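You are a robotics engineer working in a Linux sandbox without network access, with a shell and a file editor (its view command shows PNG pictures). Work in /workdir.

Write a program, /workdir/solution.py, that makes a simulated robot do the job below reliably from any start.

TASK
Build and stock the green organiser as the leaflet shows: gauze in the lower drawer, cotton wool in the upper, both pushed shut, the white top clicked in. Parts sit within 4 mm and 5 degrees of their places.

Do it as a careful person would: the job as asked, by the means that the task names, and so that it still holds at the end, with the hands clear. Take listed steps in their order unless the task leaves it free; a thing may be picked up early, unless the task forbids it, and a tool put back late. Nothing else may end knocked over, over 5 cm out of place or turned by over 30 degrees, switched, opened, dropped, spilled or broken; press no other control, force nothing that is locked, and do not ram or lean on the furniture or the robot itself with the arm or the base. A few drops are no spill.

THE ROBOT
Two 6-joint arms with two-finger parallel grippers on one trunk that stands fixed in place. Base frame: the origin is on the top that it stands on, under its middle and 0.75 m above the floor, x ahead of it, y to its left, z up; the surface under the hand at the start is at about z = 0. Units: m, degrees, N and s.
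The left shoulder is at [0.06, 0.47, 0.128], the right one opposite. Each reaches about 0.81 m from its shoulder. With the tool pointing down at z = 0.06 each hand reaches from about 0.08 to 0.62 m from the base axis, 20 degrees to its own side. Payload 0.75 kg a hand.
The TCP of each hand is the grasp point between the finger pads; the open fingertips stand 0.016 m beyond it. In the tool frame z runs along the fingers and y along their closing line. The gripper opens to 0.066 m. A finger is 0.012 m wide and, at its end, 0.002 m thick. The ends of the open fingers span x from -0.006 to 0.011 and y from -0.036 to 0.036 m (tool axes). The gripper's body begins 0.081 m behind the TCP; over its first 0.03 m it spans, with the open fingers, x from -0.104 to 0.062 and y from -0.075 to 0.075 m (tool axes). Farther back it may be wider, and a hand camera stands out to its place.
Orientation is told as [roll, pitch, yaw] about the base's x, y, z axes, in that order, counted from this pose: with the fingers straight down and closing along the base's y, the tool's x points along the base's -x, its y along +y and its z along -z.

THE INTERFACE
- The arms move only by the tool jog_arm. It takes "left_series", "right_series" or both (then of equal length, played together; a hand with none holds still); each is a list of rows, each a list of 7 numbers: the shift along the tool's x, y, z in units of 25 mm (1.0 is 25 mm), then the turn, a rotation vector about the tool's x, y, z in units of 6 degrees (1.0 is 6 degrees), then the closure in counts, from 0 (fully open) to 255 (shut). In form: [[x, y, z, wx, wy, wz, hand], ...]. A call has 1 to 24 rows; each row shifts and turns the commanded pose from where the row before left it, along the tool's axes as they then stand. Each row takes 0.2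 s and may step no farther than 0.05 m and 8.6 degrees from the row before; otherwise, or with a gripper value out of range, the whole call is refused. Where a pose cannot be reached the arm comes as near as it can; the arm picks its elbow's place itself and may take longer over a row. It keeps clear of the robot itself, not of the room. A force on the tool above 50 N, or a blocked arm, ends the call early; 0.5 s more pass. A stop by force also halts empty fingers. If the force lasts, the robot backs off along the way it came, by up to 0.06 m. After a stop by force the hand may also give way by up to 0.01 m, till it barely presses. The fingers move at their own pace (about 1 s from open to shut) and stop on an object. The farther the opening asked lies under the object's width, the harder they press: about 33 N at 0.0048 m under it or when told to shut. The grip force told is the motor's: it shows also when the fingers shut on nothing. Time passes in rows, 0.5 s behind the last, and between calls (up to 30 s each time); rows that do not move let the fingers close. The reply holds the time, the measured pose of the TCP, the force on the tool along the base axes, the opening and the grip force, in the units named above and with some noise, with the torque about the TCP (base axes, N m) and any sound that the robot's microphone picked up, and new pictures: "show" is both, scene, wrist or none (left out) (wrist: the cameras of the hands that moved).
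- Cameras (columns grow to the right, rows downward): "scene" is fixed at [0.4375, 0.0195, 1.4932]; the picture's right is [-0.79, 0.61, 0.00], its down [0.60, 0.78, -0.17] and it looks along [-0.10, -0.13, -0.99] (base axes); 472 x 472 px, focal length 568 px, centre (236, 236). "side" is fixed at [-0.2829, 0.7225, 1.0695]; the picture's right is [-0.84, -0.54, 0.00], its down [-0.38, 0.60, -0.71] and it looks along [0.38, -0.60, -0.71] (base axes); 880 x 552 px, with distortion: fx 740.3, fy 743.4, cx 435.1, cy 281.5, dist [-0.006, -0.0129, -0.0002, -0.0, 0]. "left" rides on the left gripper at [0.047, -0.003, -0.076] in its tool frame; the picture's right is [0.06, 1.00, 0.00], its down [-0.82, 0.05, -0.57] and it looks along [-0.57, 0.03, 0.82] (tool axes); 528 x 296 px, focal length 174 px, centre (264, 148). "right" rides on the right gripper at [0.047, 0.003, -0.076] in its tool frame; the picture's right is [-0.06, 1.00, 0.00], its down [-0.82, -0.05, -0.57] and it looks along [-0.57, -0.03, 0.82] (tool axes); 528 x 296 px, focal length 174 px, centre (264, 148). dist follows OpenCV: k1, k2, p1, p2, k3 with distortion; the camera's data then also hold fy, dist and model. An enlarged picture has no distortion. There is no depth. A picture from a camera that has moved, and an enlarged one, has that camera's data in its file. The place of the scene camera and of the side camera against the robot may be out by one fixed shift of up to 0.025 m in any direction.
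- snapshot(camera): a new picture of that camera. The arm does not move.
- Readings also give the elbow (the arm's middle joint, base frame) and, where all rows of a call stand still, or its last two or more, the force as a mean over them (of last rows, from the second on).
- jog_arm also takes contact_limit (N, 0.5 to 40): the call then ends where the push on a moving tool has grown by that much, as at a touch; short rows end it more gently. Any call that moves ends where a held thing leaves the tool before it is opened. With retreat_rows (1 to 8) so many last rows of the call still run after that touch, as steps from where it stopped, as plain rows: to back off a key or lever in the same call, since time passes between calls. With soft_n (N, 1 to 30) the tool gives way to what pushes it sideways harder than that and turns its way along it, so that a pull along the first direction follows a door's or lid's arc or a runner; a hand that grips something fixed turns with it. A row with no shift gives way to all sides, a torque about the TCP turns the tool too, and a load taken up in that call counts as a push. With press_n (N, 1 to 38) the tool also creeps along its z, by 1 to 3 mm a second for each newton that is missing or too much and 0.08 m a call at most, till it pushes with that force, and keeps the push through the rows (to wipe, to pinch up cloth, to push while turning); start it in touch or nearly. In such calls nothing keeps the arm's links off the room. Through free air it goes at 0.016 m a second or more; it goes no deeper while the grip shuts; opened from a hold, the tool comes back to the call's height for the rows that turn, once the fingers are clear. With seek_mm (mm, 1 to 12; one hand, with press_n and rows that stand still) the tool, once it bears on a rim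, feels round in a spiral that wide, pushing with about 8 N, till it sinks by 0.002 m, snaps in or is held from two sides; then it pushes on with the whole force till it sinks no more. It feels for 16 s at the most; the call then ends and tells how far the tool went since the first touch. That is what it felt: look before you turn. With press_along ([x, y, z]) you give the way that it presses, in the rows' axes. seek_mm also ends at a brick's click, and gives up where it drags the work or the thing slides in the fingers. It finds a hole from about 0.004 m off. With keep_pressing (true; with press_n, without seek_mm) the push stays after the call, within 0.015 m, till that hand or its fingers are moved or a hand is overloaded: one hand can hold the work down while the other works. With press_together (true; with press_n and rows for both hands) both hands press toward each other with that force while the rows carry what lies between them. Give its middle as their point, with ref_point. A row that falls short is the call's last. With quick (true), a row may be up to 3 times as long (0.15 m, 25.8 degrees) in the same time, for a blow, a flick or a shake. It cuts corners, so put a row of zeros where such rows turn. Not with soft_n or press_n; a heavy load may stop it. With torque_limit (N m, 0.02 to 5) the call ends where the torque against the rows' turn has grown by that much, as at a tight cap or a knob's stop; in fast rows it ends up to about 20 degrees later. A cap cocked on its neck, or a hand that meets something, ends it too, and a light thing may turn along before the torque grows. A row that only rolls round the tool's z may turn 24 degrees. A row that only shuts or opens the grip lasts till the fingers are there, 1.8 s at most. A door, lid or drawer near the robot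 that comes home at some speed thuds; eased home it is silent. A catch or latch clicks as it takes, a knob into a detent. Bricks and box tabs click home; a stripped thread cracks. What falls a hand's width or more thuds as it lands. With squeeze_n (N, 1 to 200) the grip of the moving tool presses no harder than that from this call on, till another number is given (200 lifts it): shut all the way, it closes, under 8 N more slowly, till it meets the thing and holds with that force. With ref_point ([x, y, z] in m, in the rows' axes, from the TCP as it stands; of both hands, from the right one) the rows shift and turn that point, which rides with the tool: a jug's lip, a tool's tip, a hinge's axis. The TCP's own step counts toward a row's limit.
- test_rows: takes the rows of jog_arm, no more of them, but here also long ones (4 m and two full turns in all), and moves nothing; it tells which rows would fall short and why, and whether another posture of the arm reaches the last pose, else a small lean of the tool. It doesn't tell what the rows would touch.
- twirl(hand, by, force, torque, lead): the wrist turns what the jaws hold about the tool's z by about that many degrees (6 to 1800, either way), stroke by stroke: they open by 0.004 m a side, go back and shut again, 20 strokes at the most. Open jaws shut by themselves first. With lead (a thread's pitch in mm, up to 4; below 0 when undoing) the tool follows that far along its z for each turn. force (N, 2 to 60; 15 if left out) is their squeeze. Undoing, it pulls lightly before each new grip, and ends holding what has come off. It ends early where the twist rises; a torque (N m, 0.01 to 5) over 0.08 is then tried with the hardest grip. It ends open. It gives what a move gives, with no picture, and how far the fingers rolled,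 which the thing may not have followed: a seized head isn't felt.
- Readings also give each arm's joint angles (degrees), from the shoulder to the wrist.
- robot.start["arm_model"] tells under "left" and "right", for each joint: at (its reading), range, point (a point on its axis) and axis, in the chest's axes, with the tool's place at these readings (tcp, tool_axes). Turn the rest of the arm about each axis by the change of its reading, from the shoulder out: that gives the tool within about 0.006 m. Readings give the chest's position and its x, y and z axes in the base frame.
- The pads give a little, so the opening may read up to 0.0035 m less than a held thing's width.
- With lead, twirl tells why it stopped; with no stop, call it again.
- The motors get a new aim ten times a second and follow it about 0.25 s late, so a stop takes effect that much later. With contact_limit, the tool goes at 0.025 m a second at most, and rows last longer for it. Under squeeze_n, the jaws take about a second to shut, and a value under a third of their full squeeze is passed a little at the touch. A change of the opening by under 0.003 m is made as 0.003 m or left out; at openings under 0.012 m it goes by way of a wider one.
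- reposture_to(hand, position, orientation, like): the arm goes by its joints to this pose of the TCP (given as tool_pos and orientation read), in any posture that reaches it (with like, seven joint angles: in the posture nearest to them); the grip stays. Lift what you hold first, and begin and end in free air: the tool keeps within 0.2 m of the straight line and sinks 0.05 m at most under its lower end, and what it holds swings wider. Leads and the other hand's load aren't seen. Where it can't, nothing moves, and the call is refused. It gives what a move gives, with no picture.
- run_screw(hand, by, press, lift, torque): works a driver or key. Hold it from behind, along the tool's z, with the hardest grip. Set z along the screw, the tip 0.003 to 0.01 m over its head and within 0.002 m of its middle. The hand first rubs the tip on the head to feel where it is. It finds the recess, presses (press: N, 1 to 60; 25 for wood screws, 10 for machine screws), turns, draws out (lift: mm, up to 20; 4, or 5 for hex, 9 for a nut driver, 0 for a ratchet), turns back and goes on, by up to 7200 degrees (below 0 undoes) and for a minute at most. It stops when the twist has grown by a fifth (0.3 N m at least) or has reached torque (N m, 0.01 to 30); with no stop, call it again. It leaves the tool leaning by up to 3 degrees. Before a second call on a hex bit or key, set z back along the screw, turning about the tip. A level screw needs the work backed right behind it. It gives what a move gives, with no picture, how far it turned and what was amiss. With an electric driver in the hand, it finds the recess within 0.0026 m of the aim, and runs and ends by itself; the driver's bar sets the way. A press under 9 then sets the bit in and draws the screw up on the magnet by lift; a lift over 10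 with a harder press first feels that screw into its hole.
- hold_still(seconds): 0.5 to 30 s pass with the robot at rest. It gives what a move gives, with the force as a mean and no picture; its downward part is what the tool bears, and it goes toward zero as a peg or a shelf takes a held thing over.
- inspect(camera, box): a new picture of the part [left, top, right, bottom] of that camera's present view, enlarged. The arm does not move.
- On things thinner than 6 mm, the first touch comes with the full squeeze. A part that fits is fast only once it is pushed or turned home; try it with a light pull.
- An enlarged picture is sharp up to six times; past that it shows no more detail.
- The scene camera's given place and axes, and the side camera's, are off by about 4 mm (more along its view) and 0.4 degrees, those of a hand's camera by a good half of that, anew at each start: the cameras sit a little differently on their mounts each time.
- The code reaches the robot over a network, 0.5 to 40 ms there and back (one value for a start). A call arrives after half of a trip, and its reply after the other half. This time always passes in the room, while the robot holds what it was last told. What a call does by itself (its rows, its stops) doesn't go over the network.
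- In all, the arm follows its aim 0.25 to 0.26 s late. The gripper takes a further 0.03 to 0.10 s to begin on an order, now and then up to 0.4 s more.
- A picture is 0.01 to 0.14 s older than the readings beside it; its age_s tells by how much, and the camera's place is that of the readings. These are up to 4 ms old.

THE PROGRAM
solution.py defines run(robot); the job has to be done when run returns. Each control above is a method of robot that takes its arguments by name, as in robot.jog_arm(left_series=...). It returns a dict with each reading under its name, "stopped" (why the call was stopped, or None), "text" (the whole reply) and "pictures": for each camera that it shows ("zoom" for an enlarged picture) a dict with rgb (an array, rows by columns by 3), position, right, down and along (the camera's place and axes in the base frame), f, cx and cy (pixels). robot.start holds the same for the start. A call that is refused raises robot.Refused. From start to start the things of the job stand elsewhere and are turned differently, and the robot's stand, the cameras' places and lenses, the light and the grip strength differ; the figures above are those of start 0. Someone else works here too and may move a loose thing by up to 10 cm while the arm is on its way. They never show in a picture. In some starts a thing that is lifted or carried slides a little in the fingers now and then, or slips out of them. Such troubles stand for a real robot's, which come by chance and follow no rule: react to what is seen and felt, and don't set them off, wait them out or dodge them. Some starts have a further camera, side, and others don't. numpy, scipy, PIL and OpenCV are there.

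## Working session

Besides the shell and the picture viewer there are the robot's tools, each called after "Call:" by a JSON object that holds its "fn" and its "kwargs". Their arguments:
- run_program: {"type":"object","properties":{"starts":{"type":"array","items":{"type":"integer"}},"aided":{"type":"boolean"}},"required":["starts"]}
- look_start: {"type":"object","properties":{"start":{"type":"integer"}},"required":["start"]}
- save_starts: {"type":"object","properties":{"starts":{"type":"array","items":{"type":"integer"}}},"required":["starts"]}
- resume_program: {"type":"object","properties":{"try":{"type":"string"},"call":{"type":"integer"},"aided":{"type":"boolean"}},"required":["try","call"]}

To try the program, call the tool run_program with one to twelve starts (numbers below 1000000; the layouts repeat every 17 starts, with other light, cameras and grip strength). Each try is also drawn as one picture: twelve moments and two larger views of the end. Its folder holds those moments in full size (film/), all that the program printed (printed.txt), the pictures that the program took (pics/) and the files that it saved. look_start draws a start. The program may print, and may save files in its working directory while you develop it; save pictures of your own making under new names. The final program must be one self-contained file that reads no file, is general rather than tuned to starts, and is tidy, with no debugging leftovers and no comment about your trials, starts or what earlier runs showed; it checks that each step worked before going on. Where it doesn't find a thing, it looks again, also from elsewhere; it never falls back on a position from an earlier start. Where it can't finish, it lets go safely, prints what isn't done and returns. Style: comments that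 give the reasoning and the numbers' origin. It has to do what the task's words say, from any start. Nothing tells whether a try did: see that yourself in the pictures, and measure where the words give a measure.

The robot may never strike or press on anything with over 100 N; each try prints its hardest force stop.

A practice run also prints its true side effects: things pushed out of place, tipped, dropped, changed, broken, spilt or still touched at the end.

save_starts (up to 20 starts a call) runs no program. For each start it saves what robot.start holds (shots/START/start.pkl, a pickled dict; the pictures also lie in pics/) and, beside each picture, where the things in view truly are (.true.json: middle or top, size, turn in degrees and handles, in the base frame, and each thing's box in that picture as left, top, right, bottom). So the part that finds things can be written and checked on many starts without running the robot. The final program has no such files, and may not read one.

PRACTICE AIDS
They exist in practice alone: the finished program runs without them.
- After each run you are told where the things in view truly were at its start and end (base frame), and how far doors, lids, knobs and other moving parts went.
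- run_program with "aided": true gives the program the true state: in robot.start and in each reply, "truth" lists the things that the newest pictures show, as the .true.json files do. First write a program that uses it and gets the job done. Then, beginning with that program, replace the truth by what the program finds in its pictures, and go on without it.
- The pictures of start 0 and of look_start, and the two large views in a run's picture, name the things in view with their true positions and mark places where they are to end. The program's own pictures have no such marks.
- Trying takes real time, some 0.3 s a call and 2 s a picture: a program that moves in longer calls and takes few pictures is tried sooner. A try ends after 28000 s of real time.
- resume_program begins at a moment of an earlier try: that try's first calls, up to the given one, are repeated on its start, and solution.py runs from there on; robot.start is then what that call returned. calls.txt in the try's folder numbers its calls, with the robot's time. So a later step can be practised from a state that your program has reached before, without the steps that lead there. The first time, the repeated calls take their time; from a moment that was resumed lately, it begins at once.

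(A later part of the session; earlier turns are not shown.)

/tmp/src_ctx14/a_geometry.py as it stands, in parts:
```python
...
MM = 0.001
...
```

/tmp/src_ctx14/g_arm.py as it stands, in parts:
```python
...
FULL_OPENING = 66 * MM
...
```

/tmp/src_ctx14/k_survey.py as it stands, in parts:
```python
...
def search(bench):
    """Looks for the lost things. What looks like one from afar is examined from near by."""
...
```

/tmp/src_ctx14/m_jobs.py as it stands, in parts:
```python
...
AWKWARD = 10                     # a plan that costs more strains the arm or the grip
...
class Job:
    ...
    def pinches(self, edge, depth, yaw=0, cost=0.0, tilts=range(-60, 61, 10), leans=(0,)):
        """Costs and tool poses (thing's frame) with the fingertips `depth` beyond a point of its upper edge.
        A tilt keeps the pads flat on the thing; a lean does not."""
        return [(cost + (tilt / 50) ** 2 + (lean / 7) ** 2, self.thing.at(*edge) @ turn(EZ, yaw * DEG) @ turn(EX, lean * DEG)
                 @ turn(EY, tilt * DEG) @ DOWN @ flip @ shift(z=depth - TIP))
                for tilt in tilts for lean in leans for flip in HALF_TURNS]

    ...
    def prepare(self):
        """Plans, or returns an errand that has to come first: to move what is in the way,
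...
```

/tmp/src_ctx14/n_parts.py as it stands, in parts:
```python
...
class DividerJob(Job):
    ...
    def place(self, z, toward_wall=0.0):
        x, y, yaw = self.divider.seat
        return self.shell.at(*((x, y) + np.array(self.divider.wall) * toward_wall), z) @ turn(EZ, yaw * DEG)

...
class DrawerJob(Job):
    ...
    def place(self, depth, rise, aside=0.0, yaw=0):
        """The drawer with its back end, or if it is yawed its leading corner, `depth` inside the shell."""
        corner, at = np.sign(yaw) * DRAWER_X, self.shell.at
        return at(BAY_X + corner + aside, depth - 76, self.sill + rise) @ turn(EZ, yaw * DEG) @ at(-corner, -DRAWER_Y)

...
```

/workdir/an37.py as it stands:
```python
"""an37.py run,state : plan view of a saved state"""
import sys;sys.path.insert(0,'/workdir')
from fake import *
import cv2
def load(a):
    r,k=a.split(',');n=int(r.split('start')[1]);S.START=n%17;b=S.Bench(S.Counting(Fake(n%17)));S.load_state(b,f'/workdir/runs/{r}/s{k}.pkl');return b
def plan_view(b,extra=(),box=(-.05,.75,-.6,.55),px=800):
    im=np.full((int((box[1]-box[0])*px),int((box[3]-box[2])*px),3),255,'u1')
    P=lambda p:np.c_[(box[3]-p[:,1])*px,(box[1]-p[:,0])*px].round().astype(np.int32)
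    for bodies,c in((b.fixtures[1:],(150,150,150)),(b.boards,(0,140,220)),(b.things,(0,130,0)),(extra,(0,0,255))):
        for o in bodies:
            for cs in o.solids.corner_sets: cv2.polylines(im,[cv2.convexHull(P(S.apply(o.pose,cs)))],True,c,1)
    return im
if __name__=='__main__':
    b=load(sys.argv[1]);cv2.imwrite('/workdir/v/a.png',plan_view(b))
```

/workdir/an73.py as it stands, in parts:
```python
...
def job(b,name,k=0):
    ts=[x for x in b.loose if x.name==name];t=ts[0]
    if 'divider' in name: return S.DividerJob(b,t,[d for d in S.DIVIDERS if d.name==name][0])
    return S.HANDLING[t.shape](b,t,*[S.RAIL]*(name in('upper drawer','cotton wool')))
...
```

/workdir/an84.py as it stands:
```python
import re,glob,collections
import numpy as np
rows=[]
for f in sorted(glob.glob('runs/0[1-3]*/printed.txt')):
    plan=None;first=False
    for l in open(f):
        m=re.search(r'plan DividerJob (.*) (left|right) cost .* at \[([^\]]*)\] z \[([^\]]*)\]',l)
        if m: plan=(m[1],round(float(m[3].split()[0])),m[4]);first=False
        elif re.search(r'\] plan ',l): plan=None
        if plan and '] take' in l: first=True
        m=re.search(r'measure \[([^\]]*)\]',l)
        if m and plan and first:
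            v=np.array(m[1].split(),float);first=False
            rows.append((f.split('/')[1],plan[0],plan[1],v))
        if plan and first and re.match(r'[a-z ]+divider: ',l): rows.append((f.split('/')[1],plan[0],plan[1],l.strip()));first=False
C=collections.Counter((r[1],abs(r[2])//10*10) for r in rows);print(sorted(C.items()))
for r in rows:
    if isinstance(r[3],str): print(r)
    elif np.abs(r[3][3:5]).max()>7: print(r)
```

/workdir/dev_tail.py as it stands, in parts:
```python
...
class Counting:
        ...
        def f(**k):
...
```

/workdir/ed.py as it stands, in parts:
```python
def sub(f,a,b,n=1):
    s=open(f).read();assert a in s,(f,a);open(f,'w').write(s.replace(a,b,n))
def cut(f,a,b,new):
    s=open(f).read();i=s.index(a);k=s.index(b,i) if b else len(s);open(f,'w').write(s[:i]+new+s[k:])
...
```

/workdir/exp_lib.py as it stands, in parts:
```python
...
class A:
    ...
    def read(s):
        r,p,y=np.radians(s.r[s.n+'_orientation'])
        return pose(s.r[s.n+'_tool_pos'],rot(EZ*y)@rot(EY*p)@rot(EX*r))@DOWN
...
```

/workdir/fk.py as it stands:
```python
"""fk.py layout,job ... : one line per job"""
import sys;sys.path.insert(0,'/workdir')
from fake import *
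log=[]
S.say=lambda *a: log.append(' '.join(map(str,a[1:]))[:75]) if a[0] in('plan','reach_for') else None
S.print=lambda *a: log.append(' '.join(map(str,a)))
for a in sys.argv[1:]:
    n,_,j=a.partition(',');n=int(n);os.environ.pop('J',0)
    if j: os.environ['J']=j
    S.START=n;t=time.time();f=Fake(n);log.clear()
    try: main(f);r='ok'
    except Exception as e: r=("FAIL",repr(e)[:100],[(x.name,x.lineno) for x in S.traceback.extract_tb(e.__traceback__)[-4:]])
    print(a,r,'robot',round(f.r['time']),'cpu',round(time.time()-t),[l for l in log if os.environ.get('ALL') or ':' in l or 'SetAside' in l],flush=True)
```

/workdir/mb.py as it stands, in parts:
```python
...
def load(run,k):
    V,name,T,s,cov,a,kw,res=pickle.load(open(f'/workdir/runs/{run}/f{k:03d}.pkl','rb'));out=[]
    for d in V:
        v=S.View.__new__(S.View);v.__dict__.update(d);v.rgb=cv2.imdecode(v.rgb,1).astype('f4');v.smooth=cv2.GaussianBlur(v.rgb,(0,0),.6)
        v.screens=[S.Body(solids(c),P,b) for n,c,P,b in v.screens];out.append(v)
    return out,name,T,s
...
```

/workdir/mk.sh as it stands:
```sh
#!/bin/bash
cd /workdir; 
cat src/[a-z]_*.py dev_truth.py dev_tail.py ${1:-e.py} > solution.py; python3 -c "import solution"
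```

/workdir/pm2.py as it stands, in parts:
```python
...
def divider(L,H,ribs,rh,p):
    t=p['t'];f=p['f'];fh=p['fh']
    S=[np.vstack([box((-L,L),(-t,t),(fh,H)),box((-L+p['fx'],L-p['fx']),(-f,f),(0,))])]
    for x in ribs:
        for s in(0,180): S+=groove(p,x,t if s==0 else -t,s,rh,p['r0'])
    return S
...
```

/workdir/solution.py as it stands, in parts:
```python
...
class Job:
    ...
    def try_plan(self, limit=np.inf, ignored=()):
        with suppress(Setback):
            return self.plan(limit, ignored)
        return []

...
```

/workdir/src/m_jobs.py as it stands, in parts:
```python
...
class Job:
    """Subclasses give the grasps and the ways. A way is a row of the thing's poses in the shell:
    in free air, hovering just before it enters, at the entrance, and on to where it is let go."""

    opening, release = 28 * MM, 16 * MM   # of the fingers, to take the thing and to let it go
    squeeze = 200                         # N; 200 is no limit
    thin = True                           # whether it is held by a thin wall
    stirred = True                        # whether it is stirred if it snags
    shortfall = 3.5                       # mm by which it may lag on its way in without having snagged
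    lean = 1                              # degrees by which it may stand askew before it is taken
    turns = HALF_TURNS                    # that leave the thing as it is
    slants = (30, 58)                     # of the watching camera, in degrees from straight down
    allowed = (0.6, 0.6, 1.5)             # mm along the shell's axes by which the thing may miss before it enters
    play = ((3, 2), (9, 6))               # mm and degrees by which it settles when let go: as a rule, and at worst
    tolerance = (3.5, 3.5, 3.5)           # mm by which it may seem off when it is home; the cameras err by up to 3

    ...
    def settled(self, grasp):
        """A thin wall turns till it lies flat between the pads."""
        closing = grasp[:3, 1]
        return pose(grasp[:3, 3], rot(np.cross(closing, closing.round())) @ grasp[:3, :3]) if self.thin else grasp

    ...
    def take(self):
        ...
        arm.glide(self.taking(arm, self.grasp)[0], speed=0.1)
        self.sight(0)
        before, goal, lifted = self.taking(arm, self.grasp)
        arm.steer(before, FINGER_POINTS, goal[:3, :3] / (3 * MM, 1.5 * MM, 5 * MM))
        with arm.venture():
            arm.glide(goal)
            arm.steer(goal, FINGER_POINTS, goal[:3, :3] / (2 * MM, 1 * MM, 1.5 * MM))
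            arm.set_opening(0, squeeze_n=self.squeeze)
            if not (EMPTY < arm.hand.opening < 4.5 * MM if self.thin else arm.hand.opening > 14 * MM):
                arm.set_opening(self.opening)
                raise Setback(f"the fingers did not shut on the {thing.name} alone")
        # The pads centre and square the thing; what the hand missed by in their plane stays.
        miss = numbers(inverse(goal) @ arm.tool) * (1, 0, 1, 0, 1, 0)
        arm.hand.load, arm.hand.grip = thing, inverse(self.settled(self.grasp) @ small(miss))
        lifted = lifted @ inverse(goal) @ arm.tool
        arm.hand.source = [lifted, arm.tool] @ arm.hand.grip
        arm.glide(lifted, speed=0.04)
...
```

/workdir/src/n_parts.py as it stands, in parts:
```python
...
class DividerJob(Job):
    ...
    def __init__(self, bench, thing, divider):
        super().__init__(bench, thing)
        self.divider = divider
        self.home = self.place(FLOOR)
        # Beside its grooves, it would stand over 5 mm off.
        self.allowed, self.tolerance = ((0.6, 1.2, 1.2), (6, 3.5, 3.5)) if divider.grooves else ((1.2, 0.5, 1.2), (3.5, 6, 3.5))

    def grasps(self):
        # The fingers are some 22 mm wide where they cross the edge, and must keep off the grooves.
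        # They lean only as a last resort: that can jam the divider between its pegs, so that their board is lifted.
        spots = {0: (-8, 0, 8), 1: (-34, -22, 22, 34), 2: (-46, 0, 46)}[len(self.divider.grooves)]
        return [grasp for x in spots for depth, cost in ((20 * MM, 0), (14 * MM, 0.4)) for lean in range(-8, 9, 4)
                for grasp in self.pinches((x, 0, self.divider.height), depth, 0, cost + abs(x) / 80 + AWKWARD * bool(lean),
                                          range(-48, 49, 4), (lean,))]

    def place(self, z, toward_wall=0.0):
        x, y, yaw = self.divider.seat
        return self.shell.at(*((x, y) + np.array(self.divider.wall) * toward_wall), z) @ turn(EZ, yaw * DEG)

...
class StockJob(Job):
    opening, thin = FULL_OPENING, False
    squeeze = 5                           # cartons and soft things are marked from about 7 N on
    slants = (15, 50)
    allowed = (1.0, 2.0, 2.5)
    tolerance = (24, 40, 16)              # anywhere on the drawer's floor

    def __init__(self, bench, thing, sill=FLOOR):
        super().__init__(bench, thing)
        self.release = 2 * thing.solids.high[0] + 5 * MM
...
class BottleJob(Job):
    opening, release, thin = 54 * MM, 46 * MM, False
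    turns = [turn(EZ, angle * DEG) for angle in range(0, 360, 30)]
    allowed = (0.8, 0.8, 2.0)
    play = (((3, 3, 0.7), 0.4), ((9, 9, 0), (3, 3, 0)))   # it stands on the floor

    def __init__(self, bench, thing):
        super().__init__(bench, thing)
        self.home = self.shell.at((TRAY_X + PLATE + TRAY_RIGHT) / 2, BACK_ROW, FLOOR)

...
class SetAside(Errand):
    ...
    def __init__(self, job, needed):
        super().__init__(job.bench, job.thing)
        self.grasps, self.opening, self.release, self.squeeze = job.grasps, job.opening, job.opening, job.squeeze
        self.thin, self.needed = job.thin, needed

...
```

```bash
cd /workdir && python3 an84.py | cut -c1-400
```

```text
[(('left short divider', 0), 85), (('low long divider', 0), 72), (('low long divider', 40), 1), (('low long divider', 50), 2), (('right short divider', 0), 74), (('tall long divider', 20), 18), (('tall long divider', 30), 59), (('tall short divider', 0), 67), (('tall short divider', 10), 9)]
('034_start182', 'tall long divider', -23, array([ 44.69,  18.49, 109.93,   0.46,   8.09,   0.27]))
('034_start188', 'tall long divider', -35, array([ 41.26,  21.33, 115.81,   0.3 ,   9.52,   0.  ]))
('036_start218', 'tall long divider', -36, array([ 105.95,   84.97,   96.74,   44.21,    3.86, -162.62]))
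```

```bash
cd /workdir && ls -d runs/0[1-3]*start* | wc -l; grep -H "^[a-z][a-z ']*: " runs/0[2-3]*/printed.txt | sed 's/^runs.//; s/.printed.txt//' | awk -F: '{k=$2":"substr($3,1,70); c[k]++; r[k]=r[k]" "substr($1,2,2)"/"substr($1,10)} END{for(k in c) print c[k],k,"|",r[k]}' | sort -k2 | cut -c1-230
```

```text
117
5 bottle: no arm can get there |  23/104 25/108 25/108 25/108 25/108
2 bottle: the bottle is not where it was |  25/108 36/223
2 bottle: the right arm was stopped in row 5 (right hand) |  27/159 34/182
1 bottle: the right arm was stopped in row 6 (right hand) |  23/118
1 bottle: the shell is not where it should be |  31/193
8 cotton wool: no arm can get there |  25/116 25/116 25/116 25/116 31/189 31/189 31/189 31/189
1 cotton wool: the cotton wool is not where it should be |  31/192
4 cotton wool: the cotton wool is not where it was |  23/104 27/159 32/193 32/193
1 cotton wool: the left arm was stopped in row 18 (left hand) |  34/159
1 cotton wool: the left arm was stopped in row 3 (left hand) |  27/155
22 gauze: no arm can get there |  24/117 24/117 24/117 24/117 24/117 24/117 24/117 24/117 24/117 24/117 24/117 24/117 24/117 24/117 24/117 24/117 26/108 26/114 36/220 36/220 36/220 36/220
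4 gauze: the gauze could not be put in its place |  24/117 24/117 24/117 24/117
3 gauze: the gauze is not where it was |  24/110 26/143 30/184
1 gauze: the left arm was stopped in row 5 (left hand) |  25/116
1 gauze: the left arm was stopped in row 7 (left hand) |  34/143
4 left short divider: no arm can get there |  32/188 32/188 32/188 32/188
2 left short divider: the left short divider is not where it was |  26/144 32/188
1 low long divider: the fingers did not shut on the low long divider alone |  24/135
2 low long divider: the low long divider is not where it was |  26/145 32/188
4 lower drawer: no arm can get there |  25/114 25/114 25/114 25/114
1 lower drawer: something was still between the fingers |  31/192
5 lower drawer: the lower drawer does not go in |  31/193 36/215 36/215 36/215 36/215
1 lower drawer: the lower drawer is not where it should be |  36/213
4 lower drawer: the lower drawer is not where it was |  26/141 30/177 30/182 31/186
8 lower drawer: the shell has moved |  23/109 23/109 24/135 25/114 25/114 31/188 31/188 34/211
2 lower drawer: the shell is not where it should be |  25/114 26/114
1 right short divider: the right short divider is not where it was |  26/144
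2 shell: the fingers did not shut on the shell alone |  31/195 31/195
16 tall long divider: no arm can get there |  31/194 31/194 31/194 31/194 32/194 32/194 32/194 32/194 34/195 34/195 34/195 34/195 36/218 36/218 36/218 36/218
1 tall long divider: the right arm was stopped in row 5 (right hand) |  34/211
3 tall long divider: the shell has moved |  32/188 36/218 36/218
1 tall short divider: it has swivelled in the fingers |  29/167
1 tall short divider: no arm can get there |  29/167
1 tall short divider: the fingers did not shut on the tall short divider alone |  34/182
1 tall short divider: the right arm was stopped in row 6 (right hand) |  29/167
4 tall short divider: the shell has moved |  27/167 27/167 27/167 27/167
2 tall short divider: the tall short divider is not where it was |  26/116 30/177
18 top: no free way for the right arm |  23/109 23/109 23/118 23/118 23/118 23/118 23/118 23/118 23/118 23/118 23/118 23/118 23/118 23/118 23/118 23/118 23/118 23/118
1 top: the left arm was stopped in row 11 (left hand) |  32/193
2 top: the left arm was stopped in row 2 (left hand) |  23/104 23/104
1 top: the left arm was stopped in row 3 (left hand) |  23/104
1 top: the left arm was stopped in row 6 (left hand) |  34/211
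1 top: the right arm was stopped in row 4 (right hand) |  30/177
1 top: the right arm was stopped in row 5 (right hand) |  30/177
1 top: the right arm was stopped in row 6 (right hand) |  26/143
1 top: the shell has moved |  23/104
2 top: the shell is not where it should be |  23/104 34/143
4 top: the top could not be put in its place |  23/118 23/118 23/118 23/118
1 top: the top does not go in |  24/103
8 top: the top is not where it was |  26/136 26/137 26/143 27/169 27/169 30/177 31/192 31/195
2 upper drawer: the left arm was stopped in row 5 (left hand) |  25/108 34/182
2 upper drawer: the shell has moved |  24/110 25/108
2 upper drawer: the upper drawer does not go in |  25/108 25/108
6 upper drawer: the upper drawer is not where it should be |  25/108 25/108 26/116 26/144 31/189 34/188
4 upper drawer: the upper drawer is not where it was |  27/156 27/159 30/173 30/175
```

```bash
cd /workdir && PYTHONPATH=. python3 - <<'E'
from ed import *
sub(M,'''    thin = True                           # whether it is held by a thin wall
''','''    wall = 4.5 * MM                       # if it is held by a wall, the most that this may read in the grip
''')
sub(M,'''        """A thin wall turns till it lies flat between the pads."""''','''        """A wall turns till it lies flat between the pads."""''')
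sub(M,'''@ grasp[:3, :3]) if self.thin else grasp''','''@ grasp[:3, :3]) if self.wall else grasp''')
sub(M,'''arm.hand.opening < 4.5 * MM if self.thin else''','''arm.hand.opening < self.wall if self.wall else''')
sub(N,'''    opening, thin = FULL_OPENING, False''','''    opening, wall = FULL_OPENING, None''')
sub(N,'''    opening, release, thin = 54 * MM, 46 * MM, False''','''    opening, release, wall = 54 * MM, 46 * MM, None''')
sub(N,'''self.thin, self.needed = job.thin, needed''','''self.wall, self.needed = job.wall, needed''')
sub(N,'''        # Beside its grooves, it would stand over 5 mm off.''','''        if 0 in divider.grooves:   # it is held by the ribs in its middle
            self.opening, self.release, self.wall = 34 * MM, 22 * MM, 13 * MM
        # Beside its grooves, it would stand over 5 mm off.''')
cut(N,'''        # The fingers are some 22 mm wide where they cross''','''    def place(self, z, toward_wall''','''        # Held off its middle, it can swing down. The fingers are some 22 mm wide at the edge, and must not half cover a rib.
        # They lean only as a last resort: that can jam the divider between its pegs, so that their board is lifted.
        spots = {0: (-8, 0, 8), 1: (-34, -22, 0, 22, 34), 2: (-46, 0, 46)}[len(self.divider.grooves)]
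        return [grasp for x in spots for depth, cost in ((20 * MM, 0), (14 * MM, 0.4)) for lean in range(-8, 9, 4)
                for grasp in self.pinches((x, 0, self.divider.height), depth, 0, cost + abs(x) / 16 + AWKWARD * bool(lean),
                                          range(-48, 49, 4), (lean,))]

''')
E
grep -n "thin\b" src/*.py dev_tail.py fake.py fk.py | head; ./mk.sh; cat par.sh; cat > an85.py <<'E'
from an73 import *
import glob
for r in sys.argv[1:]:
    n=min(int(f.split('/s')[-1][:-4]) for f in glob.glob(f'/workdir/runs/{r}/s[0-9]*.pkl'))
    b=load(f'{r},{n:03d}');j=job(b,'tall long divider');t0=time.time()
    try:
        e=j.prepare() or j
        print(r,'L',int(r.split('start')[1])%17,type(e).__name__,S.COST,(e.grasp[:3,3]*1e3).round(),e.grasp[:3,2].round(2),'%.0fs'%(time.time()-t0),re.search(r'plan (\w+) .* cost \[([\d.]+)',open(f'/workdir/runs/{r}/printed.txt').read()).groups(),flush=True)
    except S.Setback as s: print(r,s)
E
(python3 an85.py $(ls runs | grep '^036_' | grep -v 219) > /tmp/o1 &  python3 an85.py $(ls runs | grep '^030_') > /tmp/o2; wait; cat /tmp/o1 /tmp/o2)
```

```text
src/d_vision.py:117:    """Across each visible edge point of the shape, the picture's strongest edges within `reach` px:
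src/g_arm.py:188:        """Whatever is done within, a setback brings the tool straight back to where it is now."""
src/g_arm.py:223:        """Goes to the first of the postures that is free, also of the reserved bodies, and within reach."""
src/k_survey.py:56:        patches = places[:, :2] // (height / 5) @ (1, 100)   # within a patch the shape looks much the same
fake.py:40:    j.bench.robot.robot.width=.002 if j.thin else .02;_t(j)
#!/bin/bash
# par.sh script args... : runs halves in parallel
s=$1; shift; a=("$@"); h=$(( (${#a[@]}+1)/2 ))
export OMP_NUM_THREADS=1 OPENBLAS_NUM_THREADS=1
timeout -s INT ${T:-550} python3 $s "${a[@]:0:$h}" > /tmp/o1 2>&1 &
timeout -s INT ${T:-550} python3 $s "${a[@]:$h}" > /tmp/o2 2>&1; wait; cat /tmp/o1 /tmp/o2 | cut -c1-${W:-220}
036_start195 L 8 DividerJob [0.55] [ 0.  0. 63.] [ 0.07  0.   -1.  ] 3s ('DividerJob', '0.78')
036_start213 L 9 DividerJob [2.2] [ 1.  0. 65.] [ 0.28  0.   -0.96] 6s ('DividerJob', '2.34')
036_start214 L 10 DividerJob [0.05] [ 0.  0. 62.] [ 0.07  0.   -1.  ] 1s ('DividerJob', '0.45')
036_start215 L 11 DividerJob [0.63] [ 1.  0. 70.] [ 0.14  0.   -0.99] 2s ('DividerJob', '0.91')
036_start216 L 12 DividerJob [1.29] [-0.  0. 70.] [ 0.07  0.   -1.  ] 3s ('DividerJob', '1.48')
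036_start217 L 13 DividerJob [4.83] [-23.   0.  66.] [ 0.07  0.   -1.  ] 3s ('DividerJob', '3.85')
036_start218 L 14 DividerJob [0.06] [ 0.  0. 65.] [ 0.  0. -1.] 1s ('DividerJob', '0.45')
036_start220 L 16 DividerJob [3.7] [-25.   0.  77.] [ 0.07  0.   -1.  ] 8s ('DividerJob', '2.59')
036_start221 L 0 DividerJob [0.16] [-0.  0. 63.] [-0.07  0.   -1.  ] 1s ('DividerJob', '0.51')
036_start223 L 2 DividerJob [0.33] [ 1.  0. 63.] [ 0.14  0.   -0.99] 2s ('DividerJob', '0.66')
036_start224 L 3 DividerJob [0.62] [ 1.  0. 70.] [ 0.14  0.   -0.99] 3s ('DividerJob', '1.08')
030_start170 L 0 DividerJob [0.14] [-0.  0. 63.] [-0.07  0.   -1.  ] 1s ('DividerJob', '0.46')
030_start171 L 1 DividerJob [0.41] [ 1.  0. 63.] [ 0.14  0.   -0.99] 2s ('DividerJob', '0.66')
030_start173 L 3 DividerJob [0.68] [ 1.  0. 70.] [ 0.14  0.   -0.99] 3s ('DividerJob', '0.93')
030_start174 L 4 DividerJob [0.24] [ 1.  0. 63.] [ 0.14  0.   -0.99] 2s ('DividerJob', '0.57')
030_start175 L 5 DividerJob [0.86] [ 1.  0. 64.] [ 0.21  0.   -0.98] 2s ('DividerJob', '1.24')
030_start177 L 7 DividerJob [4.85] [-36.   0.  71.] [ 0.  0. -1.] 7s ('DividerJob', '2.19')
030_start178 L 8 DividerJob [0.32] [ 0.  0. 63.] [ 0.  0. -1.] 3s ('DividerJob', '0.61')
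030_start179 L 9 DividerJob [2.29] [ 1.  0. 65.] [ 0.28  0.   -0.96] 7s ('DividerJob', '1.61')
030_start181 L 11 DividerJob [1.16] [ 1.  0. 70.] [ 0.14  0.   -0.99] 3s ('DividerJob', '1.14')
030_start182 L 12 ShiftRack [1.39] [-60.   0.  67.] [ 0.64  0.   -0.77] 10s ('DividerJob', '2.72')
030_start184 L 14 DividerJob [0.06] [ 0.  0. 65.] [ 0.07  0.   -1.  ] 1s ('DividerJob', '0.45')
030_start185 L 15 DividerJob [0.08] [ 0.  0. 69.] [ 0.07  0.   -1.  ] 1s ('DividerJob', '0.45')
```

```bash
cd /workdir && sed -i 's/\.002 if j\.thin else/.002 if j.wall else/' fake.py && cat > an86.py <<'E'
from an73 import *
import glob
for r in sys.argv[1:]:
  for op in (34,28):
    n=min(int(f.split('/s')[-1][:-4]) for f in glob.glob(f'/workdir/runs/{r}/s[0-9]*.pkl'))
    b=load(f'{r},{n:03d}');j=job(b,'tall long divider');j.opening=op*1e-3;j.release=(op-12)*1e-3
    print(r,op,bool(j.try_plan()),S.COST)
E
python3 an86.py 030_start182 034_start182; ./mk.sh; tail -5 solution.py
```

```text
030_start182 34 True [13.76]
030_start182 28 True [14.12]
034_start182 34 True [1.52]
034_start182 28 True [1.74]
    setattr(cls, name, g)
for _n in ('plan', 'bring_over', 'reach_for'): _saving(Job, _n)
def resumed(robot, f):
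    robot.start = dict(robot.start, pictures={c: robot.robot.snapshot(camera=c)['pictures'][c] for c in ('scene', 'left', 'right')})
    b = Bench(robot); load_state(b, f); return b
```

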